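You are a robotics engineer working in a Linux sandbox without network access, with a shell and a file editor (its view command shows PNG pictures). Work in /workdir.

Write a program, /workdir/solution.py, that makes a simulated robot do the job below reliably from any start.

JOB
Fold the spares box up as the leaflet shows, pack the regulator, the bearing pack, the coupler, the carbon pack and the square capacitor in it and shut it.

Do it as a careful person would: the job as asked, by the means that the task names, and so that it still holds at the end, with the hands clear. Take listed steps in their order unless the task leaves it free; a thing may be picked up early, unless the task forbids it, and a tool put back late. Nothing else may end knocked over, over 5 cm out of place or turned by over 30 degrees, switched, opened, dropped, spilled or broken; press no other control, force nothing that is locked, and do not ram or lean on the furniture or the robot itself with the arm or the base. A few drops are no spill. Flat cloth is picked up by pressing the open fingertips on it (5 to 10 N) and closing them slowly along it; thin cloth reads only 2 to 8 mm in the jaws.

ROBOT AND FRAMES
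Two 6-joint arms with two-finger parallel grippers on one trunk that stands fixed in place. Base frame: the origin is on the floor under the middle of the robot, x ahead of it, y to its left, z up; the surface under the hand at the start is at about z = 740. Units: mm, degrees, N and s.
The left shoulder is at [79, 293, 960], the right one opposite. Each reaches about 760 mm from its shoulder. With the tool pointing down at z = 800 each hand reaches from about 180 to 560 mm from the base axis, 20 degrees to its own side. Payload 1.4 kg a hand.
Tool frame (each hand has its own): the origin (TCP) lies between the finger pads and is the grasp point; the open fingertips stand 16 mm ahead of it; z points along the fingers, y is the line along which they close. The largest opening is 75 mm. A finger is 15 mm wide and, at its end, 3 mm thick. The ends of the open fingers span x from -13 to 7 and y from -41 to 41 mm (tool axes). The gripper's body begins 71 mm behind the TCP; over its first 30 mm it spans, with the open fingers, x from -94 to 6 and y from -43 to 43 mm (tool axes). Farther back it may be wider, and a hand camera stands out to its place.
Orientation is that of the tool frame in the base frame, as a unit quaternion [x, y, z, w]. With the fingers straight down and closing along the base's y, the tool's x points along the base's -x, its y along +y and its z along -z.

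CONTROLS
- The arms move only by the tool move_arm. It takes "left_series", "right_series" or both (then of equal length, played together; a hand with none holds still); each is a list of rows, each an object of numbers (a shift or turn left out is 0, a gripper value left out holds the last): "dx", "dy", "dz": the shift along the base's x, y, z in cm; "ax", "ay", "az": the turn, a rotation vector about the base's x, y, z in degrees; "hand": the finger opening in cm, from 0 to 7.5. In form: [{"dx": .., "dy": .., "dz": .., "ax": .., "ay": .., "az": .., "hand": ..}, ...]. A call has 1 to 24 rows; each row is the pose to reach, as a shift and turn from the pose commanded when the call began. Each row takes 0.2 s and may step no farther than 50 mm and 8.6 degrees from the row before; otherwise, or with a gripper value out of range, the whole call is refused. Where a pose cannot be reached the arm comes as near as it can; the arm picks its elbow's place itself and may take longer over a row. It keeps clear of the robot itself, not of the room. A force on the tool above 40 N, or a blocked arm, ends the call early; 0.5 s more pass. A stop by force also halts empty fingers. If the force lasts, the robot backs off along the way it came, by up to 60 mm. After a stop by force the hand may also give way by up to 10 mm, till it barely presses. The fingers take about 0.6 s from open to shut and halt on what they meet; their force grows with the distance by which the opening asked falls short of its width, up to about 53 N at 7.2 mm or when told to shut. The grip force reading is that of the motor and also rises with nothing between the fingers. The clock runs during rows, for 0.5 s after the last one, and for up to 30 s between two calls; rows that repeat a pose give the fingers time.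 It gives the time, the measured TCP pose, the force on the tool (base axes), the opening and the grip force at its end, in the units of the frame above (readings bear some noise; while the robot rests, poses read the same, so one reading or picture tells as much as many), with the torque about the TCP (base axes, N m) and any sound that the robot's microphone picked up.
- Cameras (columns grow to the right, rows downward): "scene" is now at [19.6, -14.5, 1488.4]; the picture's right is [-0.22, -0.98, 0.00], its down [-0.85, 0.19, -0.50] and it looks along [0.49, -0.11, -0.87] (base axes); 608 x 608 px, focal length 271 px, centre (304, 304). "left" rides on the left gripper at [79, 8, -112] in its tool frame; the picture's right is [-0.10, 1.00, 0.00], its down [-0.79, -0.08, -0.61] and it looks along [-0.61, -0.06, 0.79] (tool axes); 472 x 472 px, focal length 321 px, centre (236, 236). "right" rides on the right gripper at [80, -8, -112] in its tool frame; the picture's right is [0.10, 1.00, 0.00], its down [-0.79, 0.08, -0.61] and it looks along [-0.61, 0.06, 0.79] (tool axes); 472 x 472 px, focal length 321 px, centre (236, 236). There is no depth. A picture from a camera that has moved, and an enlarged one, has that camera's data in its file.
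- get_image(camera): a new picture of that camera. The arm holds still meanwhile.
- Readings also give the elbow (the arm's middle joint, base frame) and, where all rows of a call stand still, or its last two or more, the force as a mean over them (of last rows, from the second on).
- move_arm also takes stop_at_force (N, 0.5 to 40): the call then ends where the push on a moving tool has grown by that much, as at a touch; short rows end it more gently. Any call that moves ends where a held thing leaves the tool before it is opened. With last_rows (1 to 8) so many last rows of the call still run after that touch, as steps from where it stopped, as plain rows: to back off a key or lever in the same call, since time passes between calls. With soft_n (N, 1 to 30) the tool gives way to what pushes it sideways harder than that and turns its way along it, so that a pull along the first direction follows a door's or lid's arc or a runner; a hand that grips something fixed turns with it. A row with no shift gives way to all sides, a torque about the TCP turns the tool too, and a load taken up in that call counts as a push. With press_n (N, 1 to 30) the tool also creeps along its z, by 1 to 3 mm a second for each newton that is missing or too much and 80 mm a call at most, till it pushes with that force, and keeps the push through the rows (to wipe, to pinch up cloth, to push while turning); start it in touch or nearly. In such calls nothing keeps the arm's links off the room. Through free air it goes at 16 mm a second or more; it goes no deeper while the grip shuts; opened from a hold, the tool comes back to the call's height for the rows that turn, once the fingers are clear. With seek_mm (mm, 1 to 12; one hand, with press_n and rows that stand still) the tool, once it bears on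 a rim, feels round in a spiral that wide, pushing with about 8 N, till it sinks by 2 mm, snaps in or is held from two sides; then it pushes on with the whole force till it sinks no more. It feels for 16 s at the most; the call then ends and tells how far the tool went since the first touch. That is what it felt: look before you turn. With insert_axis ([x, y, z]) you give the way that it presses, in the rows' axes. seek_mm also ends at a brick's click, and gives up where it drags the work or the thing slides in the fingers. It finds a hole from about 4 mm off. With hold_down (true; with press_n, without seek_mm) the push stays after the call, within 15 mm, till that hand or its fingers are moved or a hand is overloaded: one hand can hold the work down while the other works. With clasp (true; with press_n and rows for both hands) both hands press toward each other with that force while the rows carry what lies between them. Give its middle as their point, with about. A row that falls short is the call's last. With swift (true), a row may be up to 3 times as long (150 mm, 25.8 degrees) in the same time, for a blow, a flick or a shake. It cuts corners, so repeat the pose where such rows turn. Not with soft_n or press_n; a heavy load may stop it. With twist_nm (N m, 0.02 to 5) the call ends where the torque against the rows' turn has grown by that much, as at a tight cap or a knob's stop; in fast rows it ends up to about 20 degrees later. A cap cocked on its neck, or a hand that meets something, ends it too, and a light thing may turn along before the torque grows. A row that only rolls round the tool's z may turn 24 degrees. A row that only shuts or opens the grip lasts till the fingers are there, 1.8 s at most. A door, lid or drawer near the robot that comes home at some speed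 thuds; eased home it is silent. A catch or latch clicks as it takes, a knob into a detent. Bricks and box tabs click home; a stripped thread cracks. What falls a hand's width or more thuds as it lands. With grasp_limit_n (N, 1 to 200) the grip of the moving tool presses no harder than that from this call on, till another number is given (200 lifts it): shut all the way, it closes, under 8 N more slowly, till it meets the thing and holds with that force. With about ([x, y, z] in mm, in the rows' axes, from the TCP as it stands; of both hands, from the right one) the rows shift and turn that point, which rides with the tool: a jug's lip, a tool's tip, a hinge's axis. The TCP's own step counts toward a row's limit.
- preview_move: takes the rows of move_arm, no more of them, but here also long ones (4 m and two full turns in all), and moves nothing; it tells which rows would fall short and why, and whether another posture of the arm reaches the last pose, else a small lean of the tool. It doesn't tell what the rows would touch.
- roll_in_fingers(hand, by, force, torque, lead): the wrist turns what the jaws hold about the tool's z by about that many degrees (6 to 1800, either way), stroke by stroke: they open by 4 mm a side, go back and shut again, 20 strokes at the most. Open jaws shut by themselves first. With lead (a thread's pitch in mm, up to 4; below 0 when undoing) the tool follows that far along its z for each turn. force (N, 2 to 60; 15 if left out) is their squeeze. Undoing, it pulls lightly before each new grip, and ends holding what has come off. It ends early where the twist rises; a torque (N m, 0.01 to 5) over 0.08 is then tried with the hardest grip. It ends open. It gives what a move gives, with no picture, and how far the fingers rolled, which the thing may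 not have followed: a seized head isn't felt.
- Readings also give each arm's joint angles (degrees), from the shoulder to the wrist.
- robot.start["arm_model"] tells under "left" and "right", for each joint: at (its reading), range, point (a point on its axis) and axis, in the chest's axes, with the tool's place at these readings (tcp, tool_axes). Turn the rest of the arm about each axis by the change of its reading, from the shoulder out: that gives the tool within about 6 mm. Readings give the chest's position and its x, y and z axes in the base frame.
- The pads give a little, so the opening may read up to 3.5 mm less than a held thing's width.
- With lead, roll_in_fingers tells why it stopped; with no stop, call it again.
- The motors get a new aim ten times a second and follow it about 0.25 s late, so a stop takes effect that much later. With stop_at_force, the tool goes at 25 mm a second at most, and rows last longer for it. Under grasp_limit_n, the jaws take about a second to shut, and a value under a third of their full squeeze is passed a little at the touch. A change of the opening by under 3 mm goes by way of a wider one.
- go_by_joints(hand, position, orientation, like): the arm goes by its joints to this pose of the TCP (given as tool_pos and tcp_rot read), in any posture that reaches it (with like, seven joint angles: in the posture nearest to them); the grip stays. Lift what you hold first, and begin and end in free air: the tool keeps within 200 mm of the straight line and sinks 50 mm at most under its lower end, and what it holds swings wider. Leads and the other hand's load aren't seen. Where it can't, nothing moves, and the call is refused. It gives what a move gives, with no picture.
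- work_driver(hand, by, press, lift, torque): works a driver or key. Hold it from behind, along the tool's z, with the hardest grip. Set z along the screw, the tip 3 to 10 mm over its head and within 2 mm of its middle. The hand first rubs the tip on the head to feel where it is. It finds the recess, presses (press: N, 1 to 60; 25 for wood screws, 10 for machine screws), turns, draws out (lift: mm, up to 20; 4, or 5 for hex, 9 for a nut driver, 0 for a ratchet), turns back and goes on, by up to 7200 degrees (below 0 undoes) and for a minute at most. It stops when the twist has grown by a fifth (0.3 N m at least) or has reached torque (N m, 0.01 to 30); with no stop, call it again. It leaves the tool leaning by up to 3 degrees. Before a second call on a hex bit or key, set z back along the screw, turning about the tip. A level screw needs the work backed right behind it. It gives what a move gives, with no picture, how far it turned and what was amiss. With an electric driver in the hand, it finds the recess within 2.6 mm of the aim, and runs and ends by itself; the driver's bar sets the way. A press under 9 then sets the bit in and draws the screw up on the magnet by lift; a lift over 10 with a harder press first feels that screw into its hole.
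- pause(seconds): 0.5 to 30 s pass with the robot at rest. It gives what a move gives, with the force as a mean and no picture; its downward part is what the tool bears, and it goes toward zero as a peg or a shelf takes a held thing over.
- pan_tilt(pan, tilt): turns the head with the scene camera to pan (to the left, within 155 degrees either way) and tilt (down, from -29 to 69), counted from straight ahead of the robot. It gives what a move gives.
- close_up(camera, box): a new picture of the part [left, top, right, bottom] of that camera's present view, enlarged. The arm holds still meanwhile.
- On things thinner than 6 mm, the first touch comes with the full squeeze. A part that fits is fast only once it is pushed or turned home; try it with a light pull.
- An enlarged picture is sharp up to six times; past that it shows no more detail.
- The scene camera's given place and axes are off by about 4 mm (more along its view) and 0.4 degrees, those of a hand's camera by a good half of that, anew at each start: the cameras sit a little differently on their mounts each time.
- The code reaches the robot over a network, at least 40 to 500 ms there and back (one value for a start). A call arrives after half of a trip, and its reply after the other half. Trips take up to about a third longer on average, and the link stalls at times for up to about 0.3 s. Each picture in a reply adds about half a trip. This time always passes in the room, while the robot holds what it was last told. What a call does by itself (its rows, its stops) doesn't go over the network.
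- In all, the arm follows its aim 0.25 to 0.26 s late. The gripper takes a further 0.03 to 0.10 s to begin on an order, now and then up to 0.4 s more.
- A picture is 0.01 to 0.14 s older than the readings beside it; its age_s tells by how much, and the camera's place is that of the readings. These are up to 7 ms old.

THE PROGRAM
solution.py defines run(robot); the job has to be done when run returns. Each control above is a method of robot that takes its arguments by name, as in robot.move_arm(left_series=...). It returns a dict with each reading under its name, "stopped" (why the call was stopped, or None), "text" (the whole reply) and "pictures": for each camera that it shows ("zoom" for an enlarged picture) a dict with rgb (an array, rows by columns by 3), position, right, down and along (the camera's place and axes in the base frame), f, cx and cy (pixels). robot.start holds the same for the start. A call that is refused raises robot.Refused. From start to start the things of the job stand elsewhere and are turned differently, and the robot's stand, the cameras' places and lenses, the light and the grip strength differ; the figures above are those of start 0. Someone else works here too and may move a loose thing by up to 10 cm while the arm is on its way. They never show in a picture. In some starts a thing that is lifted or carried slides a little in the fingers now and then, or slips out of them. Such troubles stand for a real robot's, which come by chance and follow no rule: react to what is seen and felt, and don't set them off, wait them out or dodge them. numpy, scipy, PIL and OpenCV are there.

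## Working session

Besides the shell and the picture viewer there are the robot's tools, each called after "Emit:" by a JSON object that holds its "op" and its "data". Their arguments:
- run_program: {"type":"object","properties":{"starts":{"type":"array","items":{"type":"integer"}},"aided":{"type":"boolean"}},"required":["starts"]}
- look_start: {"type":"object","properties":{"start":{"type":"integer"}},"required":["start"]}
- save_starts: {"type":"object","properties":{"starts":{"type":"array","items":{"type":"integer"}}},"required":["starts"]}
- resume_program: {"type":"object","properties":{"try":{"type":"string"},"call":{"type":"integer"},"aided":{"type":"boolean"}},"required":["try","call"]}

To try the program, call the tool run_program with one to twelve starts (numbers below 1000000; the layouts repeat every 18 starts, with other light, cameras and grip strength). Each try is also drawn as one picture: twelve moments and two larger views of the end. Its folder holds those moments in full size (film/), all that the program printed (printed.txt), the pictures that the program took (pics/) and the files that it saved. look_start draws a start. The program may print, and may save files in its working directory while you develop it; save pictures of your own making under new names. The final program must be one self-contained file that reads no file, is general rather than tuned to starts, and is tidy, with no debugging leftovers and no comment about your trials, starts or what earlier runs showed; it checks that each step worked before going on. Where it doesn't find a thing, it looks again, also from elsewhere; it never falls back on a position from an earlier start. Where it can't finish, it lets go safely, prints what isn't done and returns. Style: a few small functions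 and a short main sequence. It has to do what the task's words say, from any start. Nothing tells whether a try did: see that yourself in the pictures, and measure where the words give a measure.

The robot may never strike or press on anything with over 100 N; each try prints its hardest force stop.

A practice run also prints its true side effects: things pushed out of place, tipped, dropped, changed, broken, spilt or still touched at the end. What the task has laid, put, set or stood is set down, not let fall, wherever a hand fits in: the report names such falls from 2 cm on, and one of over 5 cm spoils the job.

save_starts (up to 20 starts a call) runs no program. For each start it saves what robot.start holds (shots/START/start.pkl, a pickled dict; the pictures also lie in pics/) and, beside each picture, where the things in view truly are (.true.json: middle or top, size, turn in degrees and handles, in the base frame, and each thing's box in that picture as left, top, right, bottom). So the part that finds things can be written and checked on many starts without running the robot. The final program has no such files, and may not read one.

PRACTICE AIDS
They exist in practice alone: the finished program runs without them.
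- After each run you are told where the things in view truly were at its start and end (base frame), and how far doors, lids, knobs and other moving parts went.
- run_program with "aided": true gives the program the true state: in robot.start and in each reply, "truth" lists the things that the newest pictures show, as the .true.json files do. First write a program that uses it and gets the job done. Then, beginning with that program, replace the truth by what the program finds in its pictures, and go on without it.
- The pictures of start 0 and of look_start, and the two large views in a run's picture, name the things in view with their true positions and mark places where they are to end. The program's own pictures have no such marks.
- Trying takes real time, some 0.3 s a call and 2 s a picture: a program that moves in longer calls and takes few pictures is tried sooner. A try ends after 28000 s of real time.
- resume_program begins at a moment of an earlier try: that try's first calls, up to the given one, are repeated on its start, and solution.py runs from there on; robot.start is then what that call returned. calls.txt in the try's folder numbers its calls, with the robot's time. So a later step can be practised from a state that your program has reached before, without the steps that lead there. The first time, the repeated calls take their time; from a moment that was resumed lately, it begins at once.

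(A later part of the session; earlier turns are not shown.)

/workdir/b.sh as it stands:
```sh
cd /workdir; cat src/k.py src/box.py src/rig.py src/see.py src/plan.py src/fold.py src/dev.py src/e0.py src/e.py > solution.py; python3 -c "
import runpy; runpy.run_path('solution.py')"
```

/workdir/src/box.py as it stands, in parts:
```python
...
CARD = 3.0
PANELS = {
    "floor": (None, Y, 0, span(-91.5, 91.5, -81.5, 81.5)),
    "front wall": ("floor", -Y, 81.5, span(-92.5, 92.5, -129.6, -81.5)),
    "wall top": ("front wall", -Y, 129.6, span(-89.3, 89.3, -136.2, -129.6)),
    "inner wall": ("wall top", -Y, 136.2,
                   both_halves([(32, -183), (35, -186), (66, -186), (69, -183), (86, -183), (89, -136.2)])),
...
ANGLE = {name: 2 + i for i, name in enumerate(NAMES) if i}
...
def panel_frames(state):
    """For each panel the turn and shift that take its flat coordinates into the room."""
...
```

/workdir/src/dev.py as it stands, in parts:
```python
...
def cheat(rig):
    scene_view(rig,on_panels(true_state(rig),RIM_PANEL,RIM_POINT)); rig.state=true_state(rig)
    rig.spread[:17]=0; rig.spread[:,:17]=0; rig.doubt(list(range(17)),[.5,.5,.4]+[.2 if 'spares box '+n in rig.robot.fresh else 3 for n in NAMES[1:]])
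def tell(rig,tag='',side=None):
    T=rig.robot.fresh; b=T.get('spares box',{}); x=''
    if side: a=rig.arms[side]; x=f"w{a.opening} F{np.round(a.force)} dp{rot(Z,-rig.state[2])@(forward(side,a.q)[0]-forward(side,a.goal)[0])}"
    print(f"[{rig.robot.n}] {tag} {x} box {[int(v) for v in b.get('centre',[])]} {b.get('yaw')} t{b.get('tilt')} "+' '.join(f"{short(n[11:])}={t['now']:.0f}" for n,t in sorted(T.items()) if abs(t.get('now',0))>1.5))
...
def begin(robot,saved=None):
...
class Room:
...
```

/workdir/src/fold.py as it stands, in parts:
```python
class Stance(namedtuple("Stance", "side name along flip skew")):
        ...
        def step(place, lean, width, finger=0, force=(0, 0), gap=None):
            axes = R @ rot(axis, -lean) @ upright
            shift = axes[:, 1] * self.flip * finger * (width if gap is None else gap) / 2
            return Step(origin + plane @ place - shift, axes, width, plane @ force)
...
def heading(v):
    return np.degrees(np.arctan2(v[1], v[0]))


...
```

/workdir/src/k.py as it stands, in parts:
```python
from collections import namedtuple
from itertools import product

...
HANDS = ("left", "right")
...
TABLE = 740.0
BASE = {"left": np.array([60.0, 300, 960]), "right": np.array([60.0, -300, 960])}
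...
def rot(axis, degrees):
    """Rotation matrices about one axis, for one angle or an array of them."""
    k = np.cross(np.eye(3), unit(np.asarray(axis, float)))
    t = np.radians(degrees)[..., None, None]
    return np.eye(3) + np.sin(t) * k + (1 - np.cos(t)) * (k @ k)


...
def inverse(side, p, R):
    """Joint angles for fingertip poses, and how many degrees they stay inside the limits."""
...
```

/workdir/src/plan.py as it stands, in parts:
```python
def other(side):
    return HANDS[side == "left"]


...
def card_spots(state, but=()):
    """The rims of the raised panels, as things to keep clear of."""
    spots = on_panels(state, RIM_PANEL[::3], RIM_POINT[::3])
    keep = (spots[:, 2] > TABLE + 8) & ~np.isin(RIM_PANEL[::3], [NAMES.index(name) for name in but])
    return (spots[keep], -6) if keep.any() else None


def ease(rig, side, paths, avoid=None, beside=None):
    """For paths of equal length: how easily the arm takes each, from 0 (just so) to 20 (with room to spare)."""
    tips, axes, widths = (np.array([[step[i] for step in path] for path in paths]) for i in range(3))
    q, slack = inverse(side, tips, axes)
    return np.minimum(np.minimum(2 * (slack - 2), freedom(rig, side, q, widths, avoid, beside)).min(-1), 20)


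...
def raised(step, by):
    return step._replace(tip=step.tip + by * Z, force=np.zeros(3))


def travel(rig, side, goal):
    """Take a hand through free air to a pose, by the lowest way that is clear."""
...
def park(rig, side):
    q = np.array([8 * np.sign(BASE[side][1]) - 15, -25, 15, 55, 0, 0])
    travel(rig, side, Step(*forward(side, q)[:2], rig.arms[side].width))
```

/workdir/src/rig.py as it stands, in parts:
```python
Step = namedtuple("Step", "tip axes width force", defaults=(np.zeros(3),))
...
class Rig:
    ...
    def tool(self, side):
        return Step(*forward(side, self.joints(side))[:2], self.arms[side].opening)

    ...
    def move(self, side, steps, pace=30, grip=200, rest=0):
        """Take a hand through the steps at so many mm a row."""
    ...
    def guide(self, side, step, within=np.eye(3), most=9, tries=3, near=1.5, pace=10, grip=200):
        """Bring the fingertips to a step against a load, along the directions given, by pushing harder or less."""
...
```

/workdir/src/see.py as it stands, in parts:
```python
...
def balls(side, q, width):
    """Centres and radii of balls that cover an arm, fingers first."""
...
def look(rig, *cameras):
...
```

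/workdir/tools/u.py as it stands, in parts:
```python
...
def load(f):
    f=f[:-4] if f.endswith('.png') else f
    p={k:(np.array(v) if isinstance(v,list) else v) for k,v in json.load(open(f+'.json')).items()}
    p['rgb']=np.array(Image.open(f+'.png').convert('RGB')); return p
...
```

```bash
cd /workdir && cat src/see.py src/plan.py
```

```text
class View:
    """One picture with its camera, whose place is corrected by the estimated errors."""

    def __init__(self, rig, camera, picture):
        self.camera, self.rgb, self.f = camera, np.asarray(picture["rgb"]), picture["f"]
        self.centre = np.array([picture["cx"], picture["cy"]]) - 0.5
        self.eye = np.array(picture["position"], float)
        self.axes = np.array([picture["right"], picture["down"], picture["along"]]).T
        self.q = {side: rig.arms[side].q for side in HANDS}
        self.balls = {side: balls(side, rig.joints(side), rig.arms[side].opening) for side in HANDS}
        if camera in HANDS:
            tip, axes = forward(camera, self.q[camera])[:2]
            self.eye, self.axes = (self.eye - tip) @ axes, axes.T @ self.axes
        smooth = cv2.GaussianBlur(self.rgb.astype(np.float32), (0, 0), 0.8)
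        self.light = smooth.sum(2) + 20
        self.brown = (smooth[..., 0] - smooth[..., 2]) / self.light

    def pose(self, state):
        error = state[ERROR[self.camera]]
        if self.camera == "scene":
            return self.eye + error[:3], turn(error[3:]) @ self.axes
        tip, axes = forward(self.camera, self.q[self.camera] + error)[:2]
        return tip + axes @ self.eye, axes @ self.axes

    def project(self, state, points):
        eye, axes = self.pose(state)
        local = (points - eye) @ axes
        return self.centre + self.f * local[..., :2] / np.maximum(local[..., 2:], 1)

    def hidden(self, state):
        """The pixels that the robot itself may cover."""
        mask = np.zeros(self.light.shape, np.uint8)
        eye, axes = self.pose(state)
        for side, (centres, radii) in self.balls.items():
            for centre, radius in zip(centres, radii):
                if side != self.camera and (centre - eye) @ axes[:, 2] > radius + 15:
                    ring = self.project(state, centre + (radius + 8) * SPHERE)
                    cv2.fillConvexPoly(mask, cv2.convexHull(ring.astype(np.int32)), 1)
        if self.camera == "scene":
            plate = np.c_[span(-70, 162, -415, 415), np.full(4, 893)]
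            cv2.fillConvexPoly(mask, self.project(state, plate).astype(np.int32), 1)
        else:
            dark = cv2.morphologyEx((self.light < 190).astype(np.uint8), cv2.MORPH_OPEN, np.ones((7, 7)))
            mask |= cv2.dilate(dark, np.ones((9, 9)))
        return mask


SPHERE = unit(np.array([p for p in np.ndindex(4, 4, 4)]) - 1.5)
FINGER_BALLS = np.array([[0, 2, -7, 7], [-8, 4, -28, 14], [-22, 8, -58, 24], [-65, 8, -72, 20]])
HAND_BALLS = np.array([[-14, 24, -102, 26], [-14, -24, -102, 26], [-74, 24, -102, 26], [-74, -24, -102, 26],
                       [-44, 0, -140, 34], [80, 0, -128, 24], [40, 0, -130, 14]])


def balls(side, q, width):
    """Centres and radii of balls that cover an arm, fingers first."""
    tip, R, points, axes = forward(side, q)
    centres = [tip + R @ (x, y * s, z) + R[..., 1] * np.asarray(width)[..., None] * s / 2
               for x, y, z, _ in FINGER_BALLS for s in (1, -1)]
    centres += [tip + R @ ball[:3] for ball in HAND_BALLS]
    shoulder, elbow, wrist, hub = (points[..., i, :] for i in range(1, 5))
    centres += [hub, hub - 60 * axes[..., 4, :], wrist + 25 * axes[..., 3, :], wrist - 25 * axes[..., 3, :]]
    centres += [wrist + (elbow - wrist) * t for t in (0.2, 0.4, 0.6, 0.8, 1)]
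    centres += [elbow + (shoulder - elbow) * t for t in (0.25, 0.5, 0.75, 1)]
    radii = np.r_[FINGER_BALLS[:, 3].repeat(2), HAND_BALLS[:, 3], 36, 38, 38, 38, 42, 45, 50, 60, 65, 50, 50, 50, 55]
    return np.stack(centres, -2), radii


def sample(image, pixels, outside):
    pixels = pixels.astype(np.float32)
    return cv2.remap(image, pixels[..., 0], pixels[..., 1], cv2.INTER_LINEAR, borderValue=outside)


def visible_rim(view, state):
    """The rim points in sight, each on the face that forms the outline, with its normal in the picture."""
    eye = view.pose(state)[0]
    at = lambda shift: on_panels(state, RIM_PANEL, RIM_POINT + shift)
    middle = at(0)
    sight = unit(middle - eye)
    outward = unit(np.cross(at(np.cross(Z, RIM_NORMAL)) - middle, sight))
    outward *= np.sign(((at(RIM_NORMAL) - middle) * outward).sum(1))[:, None]
    up = ((at(Z) - middle) * outward).sum(1)[:, None]
    ahead = ((at(RIM_NORMAL) - middle) * outward).sum(1)[:, None]
    shift = CARD / 2 * np.where(RIM_CUT[:, None], np.sign(up) * Z, up * Z + ahead * RIM_NORMAL)
    point = at(shift)
    pixels = view.project(state, point)
    normal = unit(view.project(state, point + outward) - pixels + 1e-9)
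    first = np.minimum(*[card_hits(state, eye, point + outward * mm).min(0) for mm in (0.7, 3.5)])
    return RIM_POINT + shift, pixels, normal, first


def match_rim(view, state, hidden, reach):
    """Pairs of a point on the card's outline and the edge found for it within so many pixels."""
    flat, pixels, normal, behind = visible_rim(view, state)
    along = np.arange(-reach - 1, reach + 1.1, 0.5)
    line = pixels[:, None] + along[:, None] * normal[:, None]
    brown = np.where(sample(hidden, line, 1) > 0, np.nan, sample(view.brown, line, np.nan))
    drop = np.nan_to_num(brown[:, :-4] - brown[:, 4:])
    found = (drop.max(1) > 0.03) & np.isinf(behind) & ~np.isnan(brown[:, len(along) // 2])
    edge = pixels + along[drop.argmax(1) + 2, None] * normal
    return RIM_PANEL[found], flat[found], edge[found], normal[found]


def fit(rig, views):
    """Update the state so that the card's outline lies on the edges in the pictures."""
    prior, weight = rig.state.copy(), np.linalg.inv(rig.spread)
    state, masks = prior.copy(), [view.hidden(prior) for view in views]
    for reach in (30, 22, 15, 10, 7, 5, 3, 3):
        matches = [match_rim(view, state, mask, reach) for view, mask in zip(views, masks)]
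        miss = lambda s: np.concatenate([((view.project(s, on_panels(s, panel, flat)) - edge) * normal).sum(1)
                                         for view, (panel, flat, edge, normal) in zip(views, matches)])
        base = miss(state)
        slope = np.array([(miss(state + 0.01 * e) - base) / 0.01 for e in np.eye(len(state))]).T
        change = np.zeros(len(state))
        for scale in np.geomspace(reach, max(0.7, reach / 8), 6):
            trust = slope.T / (1 + ((base + slope @ change) / scale) ** 2) / max(3, reach) ** 2
            change = np.linalg.solve(trust @ slope + weight, weight @ (prior - state) - trust @ base)
        state += change
    rig.state, rig.spread = state, np.linalg.inv(trust @ slope + weight)
    return np.sum(np.abs(base + slope @ change) < 1.5)


def scene_view(rig, points):
    """An enlarged picture from the head that holds these points."""
    pixels = rig.overview.project(rig.state, points)
    size = len(rig.overview.rgb)
    side = int(np.clip(np.ptp(pixels, axis=0).max() + 24, size / 6, size))
    left, top = np.clip((pixels.min(0) + pixels.max(0) - side) / 2, 0, size - side).astype(int).tolist()
    reply = rig.robot.close_up(camera="scene", box=[left, top, left + side, top + side])
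    return View(rig, "scene", reply["pictures"]["zoom"])


def look(rig, *cameras):
    views = []
    for camera in cameras:
        if camera == "scene":
            views.append(scene_view(rig, on_panels(rig.state, RIM_PANEL, RIM_POINT)))
        else:
            rig.doubt(ERROR[camera], [0.2, 0.2, 0.2, 0.35, 0.35, 0.35])
            views.append(View(rig, camera, rig.robot.get_image(camera=camera)["pictures"][camera]))
    return fit(rig, views)


def other(side):
    return HANDS[side == "left"]


def to_block(points, low, high):
    return np.linalg.norm(points - np.clip(points, low, high), axis=-1)


def freedom(rig, side, q, width, avoid=None, beside=None):
    """The least room, in mm, that an arm has at these joint angles: to the robot, the room and what it must avoid."""
    centres, radii = balls(side, q, width)
    room = np.minimum(to_block(centres[..., :-4, :], (-70, -410, 880), (156, 410, 893)) - 22 - radii[:-4],
                      rig.room.distance(centres[..., :-4, :]) - radii[:-4]).min(-1)
    room = np.minimum(room, 3 * (centres[..., 4:, 2] - TABLE - radii[4:] + 5).min(-1))
    for spots, size in filter(None, (avoid, beside)):
        gaps = cdist(centres.reshape(-1, 3), spots) - size
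        room = np.minimum(room, (gaps.min(1).reshape(centres.shape[:-1]) - radii).min(-1))
    return room


def card_spots(state, but=()):
    """The rims of the raised panels, as things to keep clear of."""
    spots = on_panels(state, RIM_PANEL[::3], RIM_POINT[::3])
    keep = (spots[:, 2] > TABLE + 8) & ~np.isin(RIM_PANEL[::3], [NAMES.index(name) for name in but])
    return (spots[keep], -6) if keep.any() else None


def ease(rig, side, paths, avoid=None, beside=None):
    """For paths of equal length: how easily the arm takes each, from 0 (just so) to 20 (with room to spare)."""
    tips, axes, widths = (np.array([[step[i] for step in path] for path in paths]) for i in range(3))
    q, slack = inverse(side, tips, axes)
    return np.minimum(np.minimum(2 * (slack - 2), freedom(rig, side, q, widths, avoid, beside)).min(-1), 20)


def standing(rig, side):
    return balls(side, rig.joints(side), rig.arms[side].opening)


def raised(step, by):
    return step._replace(tip=step.tip + by * Z, force=np.zeros(3))


def travel(rig, side, goal):
    """Take a hand through free air to a pose, by the lowest way that is clear."""
    start, end = rig.joints(side), inverse(side, goal.tip, goal.axes)[0]
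    ways, shares = [], np.r_[1:12, 11.6, 11.9, 12][:, None] / 12
    for lift, swing in product((0, 6, 12, 20, 30, 42), (0, 15, 35)):
        detour = np.array([swing * np.sign(BASE[side][1]), -lift, -lift / 4, lift / 2, 0, 0])
        q = start + (end - start) * (1 - np.cos(np.pi * shares)) / 2 + detour * np.sin(np.pi * shares)
        q = np.clip(q, Q_LOW + 2, Q_HIGH - 2)
        room = freedom(rig, side, q, np.full(len(q), goal.width), card_spots(rig.state), standing(rig, other(side)))
        ways.append((np.sum(np.minimum(room - 25, 0) ** 2) + lift + swing, q))
    q = min(ways, key=lambda way: way[0])[1]
    rig.move(side, [Step(*forward(side, row)[:2], goal.width) for row in q], pace=40)


def park(rig, side):
    q = np.array([8 * np.sign(BASE[side][1]) - 15, -25, 15, 55, 0, 0])
    travel(rig, side, Step(*forward(side, q)[:2], rig.arms[side].width))
```

```bash
cd /workdir && cat src/fold.py src/dev.py src/e0.py src/e.py; cat tools/u.py tools/v.py
```

```text
class Stance(namedtuple("Stance", "side name along flip skew")):
    """How a hand stands at a panel's crease, its jaws closing across it."""

    def placer(self, state):
        """A maker of steps: a fingertip (1 outer, -1 inner, 0 between) so far out from the crease and so far up."""
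        parent, out, crease, _ = PANELS[self.name]
        R, t = panel_frames(state)[parent]
        axis = np.cross(out, Z)
        origin = t + R @ (out * crease + np.abs(axis) * self.along + Z * 6 * abs(np.sin(np.radians(self.skew))))
        upright = rot(out, self.skew) @ np.c_[-axis * self.flip, out * self.flip, -Z]
        plane = R @ np.c_[out, Z]

        def step(place, lean, width, finger=0, force=(0, 0), gap=None):
            axes = R @ rot(axis, -lean) @ upright
            shift = axes[:, 1] * self.flip * finger * (width if gap is None else gap) / 2
            return Step(origin + plane @ place - shift, axes, width, plane @ force)
        return step


def polar(radius, degrees):
    return radius * np.array([np.cos(np.radians(degrees)), np.sin(np.radians(degrees))])


def depth_of(name):
    _, out, crease, outline = PANELS[name]
    return max(np.array(outline) @ out[:2]) - crease


def squeeze_shapes(depth, pin, bite, angles, most_lean):
    """Fold angle, lean and opening at which jaws pinned beside the crease hold the flap, as far as they can."""
    for angle in angles:
        face = polar(CARD / 2, angle - 90) + (pin, -CARD / 2)
        edge, tip = polar(depth, angle) + face, polar(depth - bite, angle) + face
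        lean = heading(edge) - np.degrees(np.arcsin(min(1, bite / np.hypot(*edge))))
        lean = heading(tip) if angle - heading(tip) > 90 else lean
        if lean > most_lean or edge @ polar(1, lean) < 5:
            return
        yield angle, -lean, max(edge @ polar(1, lean), tip @ polar(1, lean))


def heading(v):
    return np.degrees(np.arctan2(v[1], v[0]))


def squeeze_path(at, depth, angle, peak):
    """Pin the card beside the crease with one fingertip and roll the flap over toward it with the other."""
    edge = polar(depth, angle)
    pin = min(75 - 6 - edge[0], depth + 8) if angle > 4 else 66 - depth
    bite = min(edge[1], depth - 0.6 * pin)
    shapes = list(squeeze_shapes(depth, pin, bite, np.linspace(angle, peak, 100), 24 if angle <= 4 else 40))
    shapes = [shapes[i] for i in np.linspace(0, len(shapes) - 1, 11).astype(int)]
    foot, press, last = (-pin, CARD / 2), (0, -24), shapes[-1]
    if angle <= 4:
        land = [at((depth + 4, up), 5, 70, 1, (0, -2 * (up < 0))) for up in (45, 12, -CARD / 2)]
        roll = [at((depth + 4, -CARD / 2), 5 - 0.7 * i, 70 - 3.2 * i, 1, press, max(65, 70 - 3.2 * i)) for i in range(6)]
        roll += [at(foot, lean, 54, -1, press, width) for _, lean, width in shapes[2::2]]
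    else:
        lean = 2 if bite == edge[1] else -4
        land = [at((-pin, up), lean, 75, -1, (0, -2 * (up < 2))) for up in (max(45, edge[1] + 20), 12, CARD / 2)]
        roll = [at(foot, lean, 75, -1, press), at(foot, min(lean, shapes[0][1] + 2), 75, -1, press)]
        roll += [at(foot, min(lean, shapes[0][1] + 2), shapes[0][2] - 6, -1, press, shapes[0][2])]
        roll += [at(foot, lean, width - np.interp(a + lean, (40, 70), (8, 2.5)), -1, press, width) for a, lean, width in shapes]
    leave = [at(foot, last[1] / 2, 75, -1, (0, -8)), at((-pin, 6), -8, 75, -1), at((-pin, 65), -4, 75, -1)]
    return land, roll, leave


SPOTS = {"side": (-50, -25, 0, 25, 50), "wing": (195, 220, 245), "flap": (-45, -20, 0, 20, 45),
         "wall": (-50, -15, 0, 15, 50)}


def best_stance(rig, name, path, sides=HANDS):
    """The easiest stance at a panel for a path."""
    found = []
    family = [n for n in NAMES if name in (n, PANELS[n][0])]
    for side in sides:
        stances = [Stance(side, name, *how) for how in product(SPOTS[name[-4:]], (1, -1), (0, 6, -6, 13, -13, 20, -20))]
        paths = [sum(path(stance.placer(rig.state)), [])[::2] for stance in stances]
        scores = ease(rig, side, paths, card_spots(rig.state, family))
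        found += [(score - abs(stance.skew) / 2 - abs(stance.along - np.mean(SPOTS[name[-4:]])) / 30, score, stance) for score, stance in zip(scores, stances)]
    print(round(max(found)[1]), *max(found)[2])
    return max(found)[2]


# ---- development only
import pickle, json, copy
np.set_printoptions(precision=1, suppress=True, linewidth=200)
class Spy:
    def __init__(s, robot, n=0): s.r=robot; s.n=n; s.start=robot.start; s.Refused=robot.Refused; s.T={}; s.log=open('log.jsonl','w'); s.marks=open('marks.pkl','wb'); s.note(robot.start)
    def note(s, r):
        s.fresh={t['name']:t for t in r.get('truth',[])}; s.T.update(s.fresh); s.last=r
    def __getattr__(s, name):
        def f(**k):
            s.n+=1; r=getattr(s.r,name)(**k)
            if name!='preview_move':
                s.note(r); d={a:v for a,v in r.items() if a!='pictures'}; d.update(n=s.n,call=name)
                if 'rig' in s.__dict__: d['arms']={h:{a:getattr(x,a) for a in('goal','load','told','way','friction')} for h,x in s.rig.arms.items()}; d['state']=s.rig.state
                s.log.write(json.dumps(d,default=lambda a:a.tolist())+'\n'); s.log.flush()
            return r
        return f
def short(n): return ''.join(w[0] for w in n.split())
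def true_state(rig):
    T=rig.robot.fresh; s=rig.state.copy()
    if 'spares box' in T: b=T['spares box']; s[:3]=*b['centre'][:2],s[2]+(b['yaw']-s[2]+180)%360-180
    for n,i in ANGLE.items():
        if 'spares box '+n in T: s[i]=T['spares box '+n]['now']
    return s
def cheat(rig):
    scene_view(rig,on_panels(true_state(rig),RIM_PANEL,RIM_POINT)); rig.state=true_state(rig)
    rig.spread[:17]=0; rig.spread[:,:17]=0; rig.doubt(list(range(17)),[.5,.5,.4]+[.2 if 'spares box '+n in rig.robot.fresh else 3 for n in NAMES[1:]])
def tell(rig,tag='',side=None):
    T=rig.robot.fresh; b=T.get('spares box',{}); x=''
    if side: a=rig.arms[side]; x=f"w{a.opening} F{np.round(a.force)} dp{rot(Z,-rig.state[2])@(forward(side,a.q)[0]-forward(side,a.goal)[0])}"
    print(f"[{rig.robot.n}] {tag} {x} box {[int(v) for v in b.get('centre',[])]} {b.get('yaw')} t{b.get('tilt')} "+' '.join(f"{short(n[11:])}={t['now']:.0f}" for n,t in sorted(T.items()) if abs(t.get('now',0))>1.5))
def mark(rig):
    d={k:v for k,v in rig.__dict__.items() if k not in('robot','arms','overview','room')}
    pickle.dump((rig.robot.n,d,{h:a.__dict__ for h,a in rig.arms.items()},rig.overview.__dict__),rig.robot.marks); rig.robot.marks.flush()
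def begin(robot,saved=None):
    rig=Rig.__new__(Rig)
    if saved:
        import glob
        f=open(glob.glob('/workdir/runs/%s*/marks.pkl'%saved[0])[0],'rb'); M={}
        try:
            while 1: m=pickle.load(f); M[m[0]]=m[1:]
        except EOFError: pass
        d,arms,ov=M[saved[1]]; rig.__dict__.update(d); rig.robot=Spy(robot,saved[1]); rig.arms={}
        for h in arms: rig.arms[h]=Arm.__new__(Arm); rig.arms[h].__dict__.update(arms[h])
        rig.overview=View.__new__(View); rig.overview.__dict__.update(ov)
    else:
        rig.__init__(Spy(robot)); rig.overview=View(rig,'scene',robot.start['pictures']['scene'])
    rig.robot.rig=rig
    return rig
_move=Rig.move
def _m(s,*a,**k):
    mark(s); r=_move(s,*a,**k); mark(s); return r
Rig.move=_m
class Room:
    def __init__(s,wall,a,b): r=2**-.5; s.U=np.array([r,r,0]); s.V=np.array([r,-r,0]); s.wall=wall; s.a=a[0]*s.V+a[1]*s.U+TABLE*Z; s.e=unit(b[0]*s.V+b[1]*s.U+TABLE*Z-s.a); s.up=unit(np.cross(s.e,Z)*.5+Z*.87); s.R=np.c_[s.e,s.up,np.cross(s.e,s.up)]
    def distance(s,p): return np.minimum(s.wall-p@s.U,to_block((p-s.a)@s.R,(0,0,0),(420,300,0)))

def fold(rig,name,goal,sides=('right',),wait=10):
    D=depth_of(name); i=ANGLE[name]
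    for k in range(6):
        if rig.state[i]>goal-5: break
        path=lambda at:squeeze_path(at,D,rig.state[i],min(175,(goal+5)/.62)); st=best_stance(rig,name,path,sides); h=st.side
        travel(rig,h,path(st.placer(rig.state))[0][0]); look(rig,h)
        land,roll,leave=path(st.placer(rig.state))
        rig.move(h,land[1:],7)
        shift=(rig.tool(h).tip-land[-1].tip)*[1,1,0]
        rig.move(h,[s._replace(tip=s.tip+shift) for s in roll],12,grip=15 if rig.state[i]<20 else 25); tell(rig,f'{rot(Z,-rig.state[2])@shift} cmdw {roll[-1].width:.0f}',h)
        if rig.state[i]>20: rig.robot.pause(seconds=wait)
        rig.move(h,[s._replace(tip=s.tip+shift) for s in leave],20); cheat(rig); tell(rig,'    ')

def run(robot):
    rig=begin(robot); rig.room=Room(625,(615,-35),(690,380))
    try:
        rig.state=true_state(rig)
        park(rig,'left'); cheat(rig)
        fold(rig,'right side',87); fold(rig,'left side',87)
    except Trouble as e: print(e)
import numpy as np, json, cv2, glob
from PIL import Image
np.set_printoptions(precision=1,suppress=True,linewidth=180)
def load(f):
    f=f[:-4] if f.endswith('.png') else f
    p={k:(np.array(v) if isinstance(v,list) else v) for k,v in json.load(open(f+'.json')).items()}
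    p['rgb']=np.array(Image.open(f+'.png').convert('RGB')); return p
def proj(p,X):
    d=np.asarray(X,float)-p['position']; z=d@p['along']
    return np.stack([p['cx']+p['f']*(d@p['right'])/z,p['cy']+p['f']*(d@p['down'])/z],-1)
def ray(p,u,v): return p['along']+p['right']*(u-p['cx'])/p['f']+p['down']*(v-p['cy'])/p['f']
def onz(p,u,v,z):
    r=ray(p,u,v); return p['position']+r*(z-p['position'][2])/r[2]
def rect(p,o,ex,ey,xr,yr,s):
    xs=np.arange(xr[0],xr[1],1/s); ys=np.arange(yr[1],yr[0],-1/s)
    X=np.asarray(o,float)+xs[None,:,None]*np.asarray(ex)+ys[:,None,None]*np.asarray(ey)
    uv=(proj(p,X)-0.5).astype(np.float32)
    uv[(X-p['position'])@p['along']<=0]=-1
    return cv2.remap(p['rgb'],uv[...,0],uv[...,1],cv2.INTER_CUBIC)
def grid(im,xr,yr,s,st):
    for x in range(int(np.ceil(xr[0]/st))*st,xr[1],st):
        u=int((x-xr[0])*s); cv2.line(im,(u,0),(u,10),(255,255,0)); cv2.putText(im,str(x),(u-10,22),0,0.35,(255,255,0))
        for y in range(int(np.ceil(yr[0]/st))*st,yr[1],st): cv2.circle(im,(u,int((yr[1]-y)*s)),1,(255,255,255),-1)
    for y in range(int(np.ceil(yr[0]/st))*st,yr[1],st):
        v=int((yr[1]-y)*s); cv2.line(im,(0,v),(10,v),(255,255,0)); cv2.putText(im,str(y),(12,v+4),0,0.35,(255,255,0))
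    return im
def save(im,n='a'): Image.fromarray(im).save(f'/workdir/view/{n}.png')
def mont(ims,cols,size=None,n='a',labels=None):
    ims=[np.array(Image.open(i).convert('RGB')) if isinstance(i,str) else i for i in ims]
    if size: ims=[cv2.resize(i,(size,int(size*i.shape[0]/i.shape[1])),interpolation=cv2.INTER_AREA) for i in ims]
    h=max(i.shape[0] for i in ims); w=max(i.shape[1] for i in ims)
    W=np.zeros((h*((len(ims)+cols-1)//cols),w*cols,3),np.uint8)
    for k,i in enumerate(ims):
        W[h*(k//cols):h*(k//cols)+i.shape[0],w*(k%cols):w*(k%cols)+i.shape[1]]=i
        if labels: cv2.putText(W,str(labels[k]),(w*(k%cols)+4,h*(k//cols)+16),0,0.5,(255,255,0),1)
    save(W,n)
import sys; sys.path.insert(0,'/workdir/tools')
from u import *
import os
# usage: v.py run pattern cols size [first] [last]
a=sys.argv[1:]; run=sorted(glob.glob(f'/workdir/runs/{a[0]}*'))[-1] if a[0]!='-' else sorted(glob.glob('/workdir/runs/*'))[-1]
fs=[f for f in sorted(glob.glob(f'{run}/pics/*.png')) if any(k in os.path.basename(f) for k in a[1].split(',')) and '000_' not in f]
fs=fs[int(a[4]) if len(a)>4 else 0:int(a[5]) if len(a)>5 else None]
mont(fs,int(a[2]),int(a[3]),labels=[os.path.basename(f)[:-4] for f in fs])
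```

```bash
cd /workdir && ls runs runs/020_start12 runs/020_start12/film view start0 start0/pics && tail -5 runs/020_start12/calls.txt && cat start0/pics/000_scene.true.json 2>/dev/null | head -c 3000; cat shots/12/*scene.true.json 2>/dev/null | head -c 100; ls shots/12 shots/12/pics
```

```text
runs:
002_start1
003_start1
004_start16
005_start16
006_start12
007_start12
008_start12
009_start12
010_start12
011_start12
012_start12
013_start12
014_start12
015_start12
016_start0
017_start12
018_start12
019_start12
020_start12

runs/020_start12:
calls.txt
film
film.png
log.jsonl
marks.pkl
pics
printed.txt
solution.py

runs/020_start12/film:
00_0s.png
01_16s.png
02_30s.png
03_44s.png
04_58s.png
05_76s.png
06_95s.png
07_110s.png
08_124s.png
09_139s.png
10_158s.png
11_180s.png

start0:
pics

start0/pics:
000_left.json
000_left.png
000_right.json
000_right.png
000_scene.json
000_scene.png

view:
a.png
m0.png
m1.png
m2.png
56 161.3 s move_arm
57 165.7 s move_arm
58 176.5 s pause
59 179.1 s move_arm
60 179.3 s close_up
shots/12:
pics
start.pkl

shots/12/pics:
000_left.json
000_left.png
000_left.true.json
000_right.json
000_right.png
000_right.true.json
000_scene.json
000_scene.png
000_scene.true.json
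```

View /workdir/start0/pics/000_scene.png

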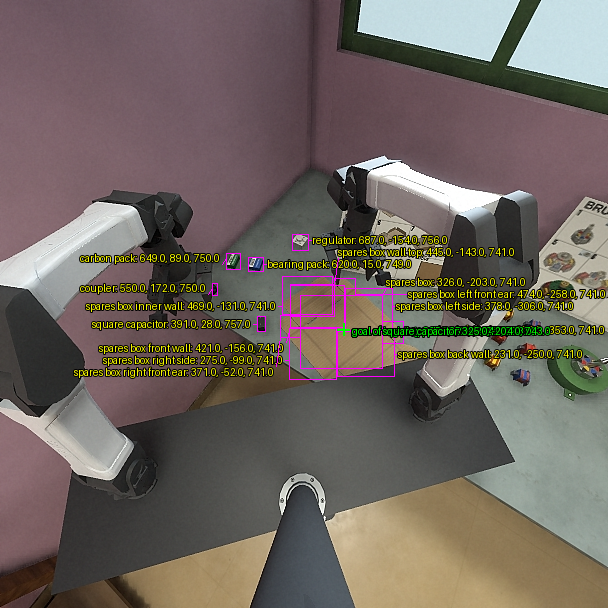

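View /workdir/runs/020_start12/film.png

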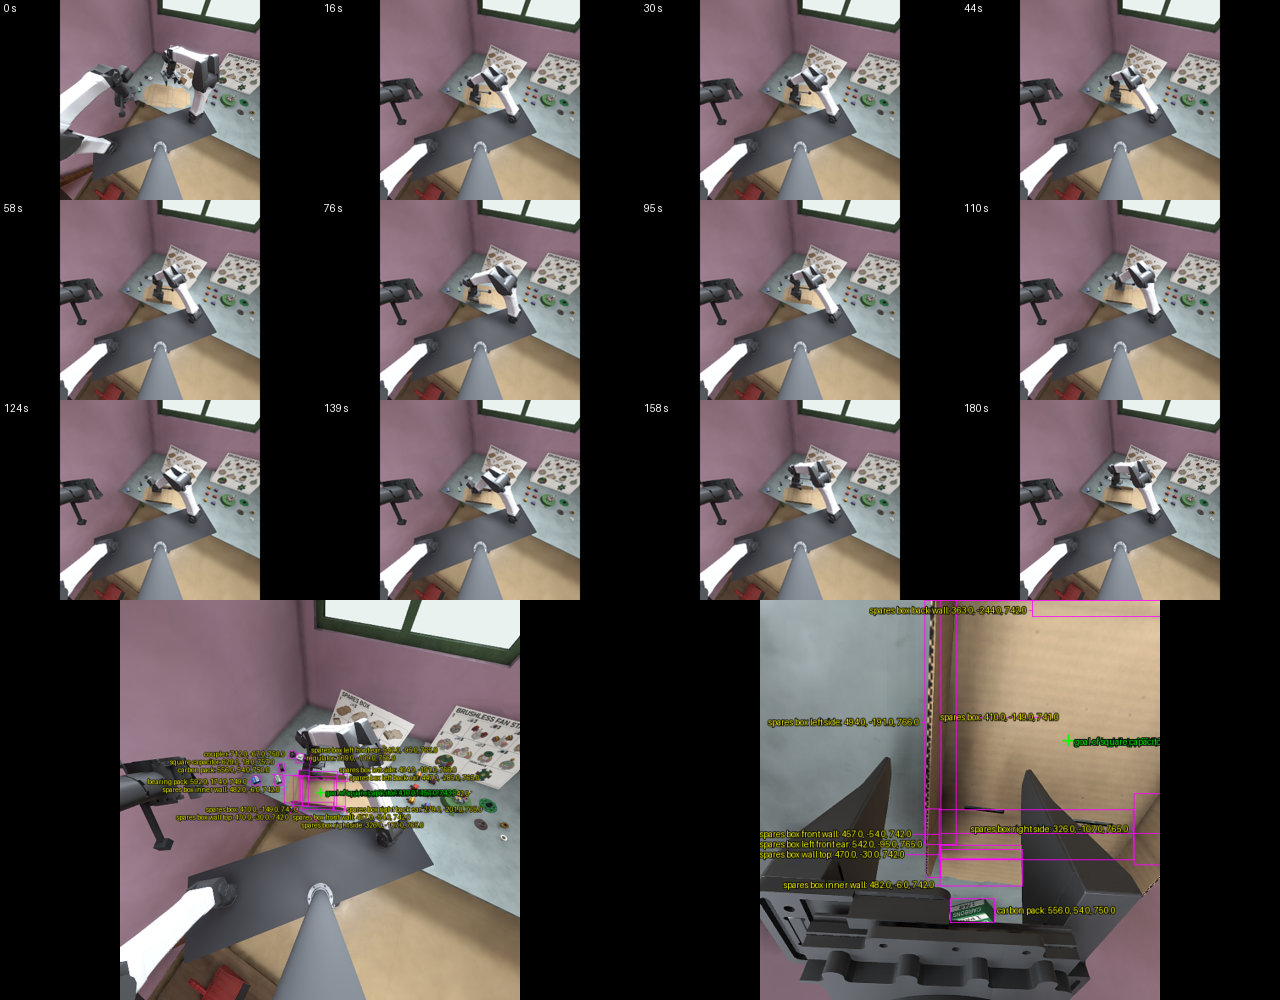

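```bash
cd /workdir && cat shots/12/pics/000_scene.true.json | python3 -c "
import json,sys
d=json.load(sys.stdin)
for t in (d if isinstance(d,list) else d['things']): print({k:v for k,v in t.items()})
"; cat tools/top.py; cat runs/020_start12/printed.txt; ls pics | head
```

```text
{'name': 'spares box', 'centre': [421.0, -156.0, 741.0], 'size': [183.0, 163.0, 3.0], 'yaw': 153.0, 'tilt': 0, 'foot_top_z': [740.0, 743.0], 'box': [278, 265, 330, 315]}
{'name': 'regulator', 'centre': [669.0, -109.0, 756.0], 'size': [44.0, 44.0, 32.0], 'yaw': -48.0, 'tilt': 0, 'foot_top_z': [740.0, 772.0], 'box': [267, 233, 282, 247]}
{'name': 'spares box inside', 'top': [420.0, -157.0, 743.0], 'size': [156.0, 126.0], 'yaw': 153.0}
{'name': 'bearing pack', 'centre': [592.0, 174.0, 749.0], 'size': [40.0, 40.0, 18.0], 'yaw': 11.0, 'tilt': 0, 'foot_top_z': [740.0, 758.0]}
{'name': 'coupler', 'centre': [712.0, -67.0, 750.0], 'size': [40.0, 40.0, 21.0], 'yaw': 134.0, 'tilt': 0, 'foot_top_z': [740.0, 761.0], 'box': [257, 229, 267, 240]}
{'name': 'carbon pack', 'centre': [556.0, 54.0, 750.0], 'size': [50.0, 28.0, 20.0], 'yaw': 9.0, 'tilt': 0, 'foot_top_z': [740.0, 760.0], 'box': [234, 265, 247, 281]}
{'name': 'square capacitor', 'centre': [629.0, 18.0, 757.0], 'size': [38.0, 20.0, 34.0], 'yaw': -178.0, 'tilt': 0, 'foot_top_z': [740.0, 774.0], 'box': [241, 248, 250, 261]}
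{'name': 'spares box back wall', 'centre': [373.0, -250.0, 741.0], 'moves': 'turns', 'axis': [-0.89, 0.46, 0.0], 'pivot': [384.0, -228.0, 741.0], 'now': -0.0, 'shut_open': [90.0, 0.0], 'box': [325, 271, 343, 317]}
{'name': 'spares box left back ear', 'centre': [476.0, -302.0, 741.0], 'handles': [[458.0, -316.0, 741.0]], 'moves': 'turns', 'axis': [-0.89, 0.46, 0.0], 'pivot': [489.0, -278.0, 741.0], 'now': 0.0, 'shut_open': [90.0, 0.0], 'box': [330, 261, 345, 272]}
{'name': 'spares box lid', 'centre': [327.0, -339.0, 741.0], 'moves': 'turns', 'axis': [-0.89, 0.46, 0.0], 'pivot': [362.0, -271.0, 741.0], 'now': 0.0, 'shut_open': [90.0, 0.0], 'box': [339, 273, 385, 322]}
{'name': 'spares box right back ear', 'centre': [270.0, -197.0, 741.0], 'handles': [[265.0, -217.0, 741.0]], 'moves': 'turns', 'axis': [-0.89, 0.46, 0.0], 'pivot': [282.0, -172.0, 741.0], 'now': 0.0, 'shut_open': [90.0, 0.0], 'box': [322, 315, 340, 329]}
{'name': 'spares box left side', 'centre': [524.0, -209.0, 741.0], 'moves': 'turns', 'axis': [-0.46, -0.89, 0.0], 'pivot': [502.0, -198.0, 741.0], 'now': 0.0, 'shut_open': [90.0, 0.0], 'box': [289, 255, 331, 270]}
{'name': 'spares box right side', 'centre': [318.0, -103.0, 741.0], 'moves': 'turns', 'axis': [0.46, 0.89, 0.0], 'pivot': [339.0, -114.0, 741.0], 'now': 0.0, 'shut_open': [90.0, 0.0], 'box': [276, 308, 324, 327]}
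{'name': 'spares box left lid wing', 'centre': [419.0, -390.0, 741.0], 'handles': [[426.0, -406.0, 741.0]], 'moves': 'turns', 'axis': [-0.46, -0.89, 0.0], 'pivot': [404.0, -379.0, 741.0], 'now': 0.0, 'shut_open': [90.0, 0.0], 'box': [345, 266, 382, 278]}
{'name': 'spares box right lid wing', 'centre': [232.0, -294.0, 741.0], 'handles': [[215.0, -298.0, 741.0]], 'moves': 'turns', 'axis': [0.46, 0.89, 0.0], 'pivot': [249.0, -300.0, 741.0], 'now': 0.0, 'shut_open': [90.0, 0.0], 'box': [341, 316, 382, 332]}
{'name': 'spares box front wall', 'centre': [469.0, -62.0, 741.0], 'moves': 'turns', 'axis': [0.89, -0.46, 0.0], 'pivot': [458.0, -83.0, 741.0], 'now': -0.0, 'shut_open': [90.0, 0.0], 'box': [264, 263, 288, 308]}
import sys; sys.path.insert(0,'tools')
from u import *
H=[(0,-182),(87,-182),(89,-130),(93,-130),(94,-138),(128,-138),(138,-118),(140,-78),(140,78),(138,114),(128,134),(88,134),(110,150),(128,180),(128,261),(87,276),(83,283),(72,323),(0,323)]
OUT=np.array(H+[(-x,y) for x,y in H[::-1]],float)
ims=[]
for s in range(18):
    p=load(f'shots/{s}/pics/000_scene')
    sc=0.25
    im=rect(p,[0,0,740],[0,-1,0],[1,0,0],(-700,700),(-150,1050),sc)
    P=lambda x,y:(int((-y+700)*sc),int((1050-x)*sc))
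    T={}
    for c in ('scene','left','right'):
        for t in json.load(open(f'shots/{s}/pics/000_{c}.true.json'))['things']: T[t['name']]=t
    b=T['spares box']; a=np.radians(b['yaw']); R=np.array([[np.cos(a),-np.sin(a)],[np.sin(a),np.cos(a)]])
    cv2.polylines(im,[np.array([P(*q) for q in OUT@R.T+b['centre'][:2]])],True,(255,255,0))
    for y in (300,-300): cv2.circle(im,P(60,y),4,(255,0,0),-1)
    for n,t in T.items():
        if 'spares' not in n: cv2.circle(im,P(*t['centre'][:2]),6,(0,255,255),1)
    ims.append(im)
mont(ims,5,labels=list(range(18)))
20 right right side 0 1 0
[6] [1.9 4.9 0. ] cmdw 54 w53.8 F[-5.  1. 25.] dp[ 3.3  1.4 -0.5] box [420, -155, 741] 153.0 t0 
[8]       box [420, -155, 741] 153.0 t0 
20 right right side 0 1 0
[12] [2.4 4.2 0. ] cmdw 54 w56.4 F[-8. -0. 26.] dp[0.8 1.9 0. ] box [418, -154, 741] 153.0 t0 rs=34
[14]       box [418, -154, 741] 153.0 t0 rs=12
20 right right side 0 1 0
[18] [2.6 4.  0. ] cmdw 49 w52.0 F[-8. -0. 27.] dp[ 1.6  1.7 -0.2] box [417, -153, 741] 153.0 t0 rs=68
[20]       box [417, -153, 742] 153.0 t0 rs=32
20 right right side 25 1 0
[24] [2.6 3.7 0. ] cmdw 37 w34.1 F[-6. -0. 27.] dp[-0.6  0.9  0.4] box [414, -151, 741] 153.0 t0 rs=112
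[27]       box [414, -151, 741] 153.0 t0 rs=63
20 right right side 0 1 0
[31] [1.4 3.4 0. ] cmdw 26 w26.0 F[ 7.  2. 22.] dp[ 5.1 -0.8  3.8] box [414, -151, 741] 153.0 t0 rbe=-9 rfe=-9 rs=139
[34]       box [414, -151, 741] 153.0 t0 rs=83
20 right left side 25 -1 0
[38] [2.9 1.4 0. ] cmdw 54 w55.1 F[ 7. -3. 20.] dp[-1.7  1.7 -1.6] box [415, -152, 741] 153.0 t0 ls=32 rs=83
[40]       box [415, -152, 741] 153.0 t0 ls=10 rs=83
20 right left side 0 -1 0
[44] [3.5 1.4 0. ] cmdw 50 w55.6 F[ 6. -2. 21.] dp[ 0.9  2.  -1.3] box [415, -152, 741] 153.0 t0 ls=70 rs=83
[46]       box [409, -149, 741] 153.0 t0 ls=32 rs=83
20 right left side 0 -1 0
[50] [2.  2.6 0. ] cmdw 36 w35.6 F[ 3. -2. 25.] dp[ 3.5  0.4 -3.1] box [410, -149, 741] 153.0 t0 ls=112 rs=83
[53]       box [410, -149, 741] 153.0 t0 ls=66 rs=83
20 right left side 0 -1 0
[57] [3.8 2.8 0. ] cmdw 27 w27.3 F[-2. -3. 24.] dp[-6.2  1.7 -0.8] box [410, -149, 741] 153.0 t0 lbe=-12 lfe=-12 ls=141 rs=83
[60]       box [410, -149, 741] 153.0 t0 ls=84 rs=83
```

```bash
cd /workdir
cat > src/push.py <<'E'


DOWN = np.diag([-1.0, 1, -1])
SHUT_FINGERS = np.array([(x, y * (2.5 + up / 7), -up) for up in np.arange(0, 50, 2.0)
                         for x in (6, -6 - 0.9 * up) for y in (1, -1)])


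def hanging(side, point, roll, lean=0, sway=0):
    """Tool axes at a point: fingers down, rolled, leaning away from the shoulder and swayed across that."""
    way = heading(point - BASE[side])
    return rot(Z, way) @ rot(Y, -lean) @ rot(X, sway) @ rot(Z, roll) @ DOWN


def swept(side, path):
    """Balls that cover an arm all along a path."""
    tips, axes, widths = (np.array([step[i] for step in path]) for i in range(3))
    centres, radii = balls(side, inverse(side, tips, axes)[0], widths)
    return centres.reshape(-1, 3), np.tile(radii, len(path))


def with_angles(state, angles):
    state = state.copy()
    state[[ANGLE[name] for name in angles]] = list(angles.values())
    return state


def best_hold(rig, side, beside):
    """The easiest way for a hand to press the floor down, clear of the other arm's path."""
    R, t = panel_frames(rig.state)["floor"]
    holds, costs = [], []
    for x, y, roll, lean, sway in product((-50, 0, 50), (-40, 0, 45), (-90, -45, 0, 45, 90), (0, 15, 30, 40), (-25, 0, 25)):
        spot = t + R @ (x, y, CARD / 2)
        holds.append(Step(spot, hanging(side, spot, roll, lean, sway), 0))
        costs.append(np.hypot(x, y) / 30 + np.hypot(lean, sway) / 8)
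    scores = ease(rig, side, [[hold] for hold in holds], card_spots(rig.state), beside) - costs
    return scores.max(), holds[scores.argmax()]


def best_pair(rig, options, but):
    """Of (cost, hand, path maker) options, the easiest one together with a hold for the other hand."""
    found = []
    for side in HANDS:
        mine = [option for option in options if option[1] == side]
        paths = [path(rig.state) for _, _, path in mine]
        scores = ease(rig, side, paths, card_spots(rig.state, but)) - [cost for cost, _, _ in mine]
        for i in np.argsort(-scores)[:8]:
            score, hold = best_hold(rig, other(side), swept(side, paths[i][::2]))
            found.append((min(score, scores[i]) + 0.2 * (score + scores[i]), side, mine[i][2], hold, score, scores[i]))
    best = max(found, key=lambda pair: pair[0])
    print(best[1], np.round(best[4:]), best[2].keywords, rot(Z, -rig.state[2]) @ (best[3].tip - [*rig.state[:2], 0]), best[3].axes[:, 2] * 10)
    return best[1:4]


def press_floor(rig, side, hold):
    travel(rig, side, raised(hold, 70))
    rig.move(side, [raised(hold, 10), hold._replace(force=-3 * Z)], 12)
    rig.move(side, [hold._replace(tip=rig.tool(side).tip, force=-22 * Z)], 12)


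def let_floor_go(rig, side, hold):
    rig.move(side, [raised(hold, 0), raised(hold, 70)], 15)


def ear_path(state, side, name, peak, roll, follow, lean):
    """Shut fingers come down behind an ear and push it round its crease."""
    _, out, crease, outline = PANELS[name]
    sense = np.sign(outline[0][0])
    path = []
    for angle in np.linspace(state[ANGLE[name]] - 22, peak, 9):
        R, t = panel_frames(with_angles(state, {name: angle}))[name]
        spot = t + R @ (out * (crease + 40) + (118 * sense, 0, -CARD / 2))
        axes = hanging(side, spot, roll + follow * sense * out[1] * (angle - peak), lean)
        corners = SHUT_FINGERS @ axes.T
        lead = max(corners[corners[:, 2] < 22], key=lambda corner: corner @ R[:, 2])
        push = np.interp(angle - state[ANGLE[name]], (0, 15, 140), (0, 0.8, 3.2))
        path.append(Step(np.r_[(spot - lead)[:2], TABLE + 25], axes, 0, R[:, 2] * push))
    return [raised(path[0], 50)] + path + [raised(path[3], 0), raised(path[3], 50)]


def fold_ear(rig, name, peak=128):
    options = []
    for side, roll, follow, lean in product(HANDS, range(-100, 101, 20), (0, 0.4, 0.8), (0, 12, 24)):
        path = partial(ear_path, side=side, name=name, peak=peak, roll=roll, follow=follow, lean=lean)
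        wedge_first = np.mean([max(0, -step.axes[:, 0] @ step.force) for step in path(rig.state)])
        options.append((lean / 5 + 15 * wedge_first, side, path))
    side, path, hold = best_pair(rig, options, (name, PANELS[name][0]))
    park(rig, side)
    press_floor(rig, other(side), hold)
    travel(rig, side, path(rig.state)[0])
    look(rig, side)
    steps = path(rig.state)
    rig.move(side, steps[1:-2], 10)
    tell(rig, name, side)
    rig.guide(side, steps[-3], np.eye(3)[:2], most=6)
    tell(rig, name, side)
    rig.move(side, steps[-4:-7:-1] + steps[-2:], 20)
    let_floor_go(rig, other(side), hold)
E
sed -i 's/^from itertools import product/from functools import partial\nfrom itertools import product/' src/k.py
sed -i 's#src/fold.py src/dev.py#src/fold.py src/push.py src/dev.py#' b.sh
cat > src/e.py <<'E'

def run(robot):
    rig=begin(robot,('020',59)); rig.room=Room(625,(615,-35),(690,380))
    try:
        cheat(rig)
        for n in ('right front ear','left front ear','left back ear','right back ear'):
            fold_ear(rig,n); cheat(rig); tell(rig,'   ')
        park(rig,'left'); park(rig,'right'); cheat(rig); tell(rig,'   ')
    except Trouble as e: print(e)
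E
sh b.sh
```

```text
(no output)
```

Emit:
{"op": "resume_program", "data": {"try": "020_start12", "call": 59, "aided": true}}

```text
start 12: the program ran to its end; ended at 212 s after 10 calls; force stops 0; side effects: spares box is still touched; spares box right front ear is still touched; spares box right side is still touched; picture: runs/021_start12/film.png
truly, at the start (base frame, mm): spares box middle [421.0, -156.0, 741.0], turned 153.0 degrees; regulator middle [669.0, -109.0, 756.0], turned -48.0 degrees; spares box inside top [420.0, -157.0, 743.0], turned 153.0 degrees; bearing pack middle [592.0, 174.0, 749.0], turned 11.0 degrees; coupler middle [712.0, -67.0, 750.0], turned 134.0 degrees; carbon pack middle [556.0, 54.0, 750.0], turned 9.0 degrees; square capacitor middle [629.0, 18.0, 757.0], turned -178.0 degrees; spares box back wall middle [373.0, -250.0, 741.0], turned to -0.0 degrees (shut 90.0, open 0.0); spares box left back ear middle [476.0, -302.0, 741.0], turned to 0.0 degrees (shut 90.0, open 0.0); spares box lid middle [327.0, -339.0, 741.0], turned to 0.0 degrees (shut 90.0, open 0.0); spares box right back ear middle [270.0, -197.0, 741.0], turned to 0.0 degrees (shut 90.0, open 0.0); spares box left side middle [524.0, -209.0, 741.0], turned to 0.0 degrees (shut 90.0, open 0.0); spares box right side middle [318.0, -103.0, 741.0], turned to 0.0 degrees (shut 90.0, open 0.0); spares box left lid wing middle [419.0, -390.0, 741.0], turned to 0.0 degrees (shut 90.0, open 0.0); spares box right lid wing middle [232.0, -294.0, 741.0], turned to 0.0 degrees (shut 90.0, open 0.0); spares box front wall middle [469.0, -62.0, 741.0], turned to -0.0 degrees (shut 90.0, open 0.0)
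truly, at the end (base frame, mm): spares box middle [410.0, -153.0, 743.0], turned 154.0 degrees; regulator middle [669.0, -109.0, 756.0], turned -48.0 degrees; spares box inside top [409.0, -155.0, 744.0], turned 154.0 degrees; coupler middle [712.0, -67.0, 750.0], turned 134.0 degrees; carbon pack middle [556.0, 54.0, 750.0], turned 9.0 degrees; square capacitor middle [629.0, 18.0, 757.0], turned -178.0 degrees; spares box right front ear middle [386.0, -24.0, 765.0], turned to 12.4 degrees (shut 90.0, open 0.0); spares box left side middle [494.0, -194.0, 767.0], turned to 84.2 degrees (shut 90.0, open 0.0); spares box back wall middle [364.0, -249.0, 741.0], turned to 0.9 degrees (shut 90.0, open 0.0); spares box left back ear middle [448.0, -289.0, 765.0], turned to 1.0 degrees (shut 90.0, open 0.0); spares box right side middle [334.0, -118.0, 765.0], turned to 109.7 degrees (shut 90.0, open 0.0); spares box front wall middle [456.0, -58.0, 743.0], turned to -3.2 degrees (shut 90.0, open 0.0); spares box wall top middle [467.0, -33.0, 742.0], turned to 0.9 degrees (shut 90.0, open 0.0); spares box inner wall middle [479.0, -9.0, 741.0], turned to 1.6 degrees (shut 90.0, open 0.0); spares box right back ear middle [289.0, -212.0, 764.0], turned to 0.7 degrees (shut 90.0, open 0.0); spares box left front ear middle [540.0, -97.0, 768.0], turned to 0.9 degrees (shut 90.0, open 0.0)
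truly, parts that move: spares box back wall turns from 90 (shut) to 0 (open) degrees: -0 at the start, -0 to 0.9 on the way, 0.9 at the end; spares box left back ear turns from 90 (shut) to 0 (open) degrees: 0 at the start, -14.9 to 1 on the way, 1 at the end; spares box lid turns from 90 (shut) to 0 (open) degrees: 0 at the start, -0.2 to 0 on the way, -0.1 at the end; spares box right back ear turns from 90 (shut) to 0 (open) degrees: 0 at the start, -11.6 to 0.7 on the way, 0.7 at the end; spares box left side turns from 90 (shut) to 0 (open) degrees: 0 at the start, 0 to 141.7 on the way, 84.2 at the end; spares box right side turns from 90 (shut) to 0 (open) degrees: 0 at the start, 0 to 140.1 on the way, 109.7 at the end; spares box left lid wing turns from 90 (shut) to 0 (open) degrees: 0 at the start, 0 to 0.1 on the way, 0.1 at the end; spares box right lid wing turns from 90 (shut) to 0 (open) degrees: 0 at the start, 0 to 0.1 on the way, 0.1 at the end
left [18. 20.] {'side': 'left', 'name': 'right front ear', 'peak': 128, 'roll': 100, 'follow': 0, 'lean': 0} [-50.  45. 743.] [  0.   0. -10.]
[67] right front ear w0.0 F[10.  1.  1.] dp[ 31.5 -21.    0.1] box [410, -151, 743] 154.0 t1 fw=-3 iw=2 ls=84 rfe=13 rs=109
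the left arm was stopped: t joints allow a turn about the tool's z of: [0.0, -20.0]
chest position: [-0.4, 0.4, 960.1]
chest axes: [[1.0, 0.0, 0.0003], [0.0, 1.0, -0.0003], [-0.0003, 0.0003, 1.0]]
head pan, tilt: [-18.0, 63.5]
```

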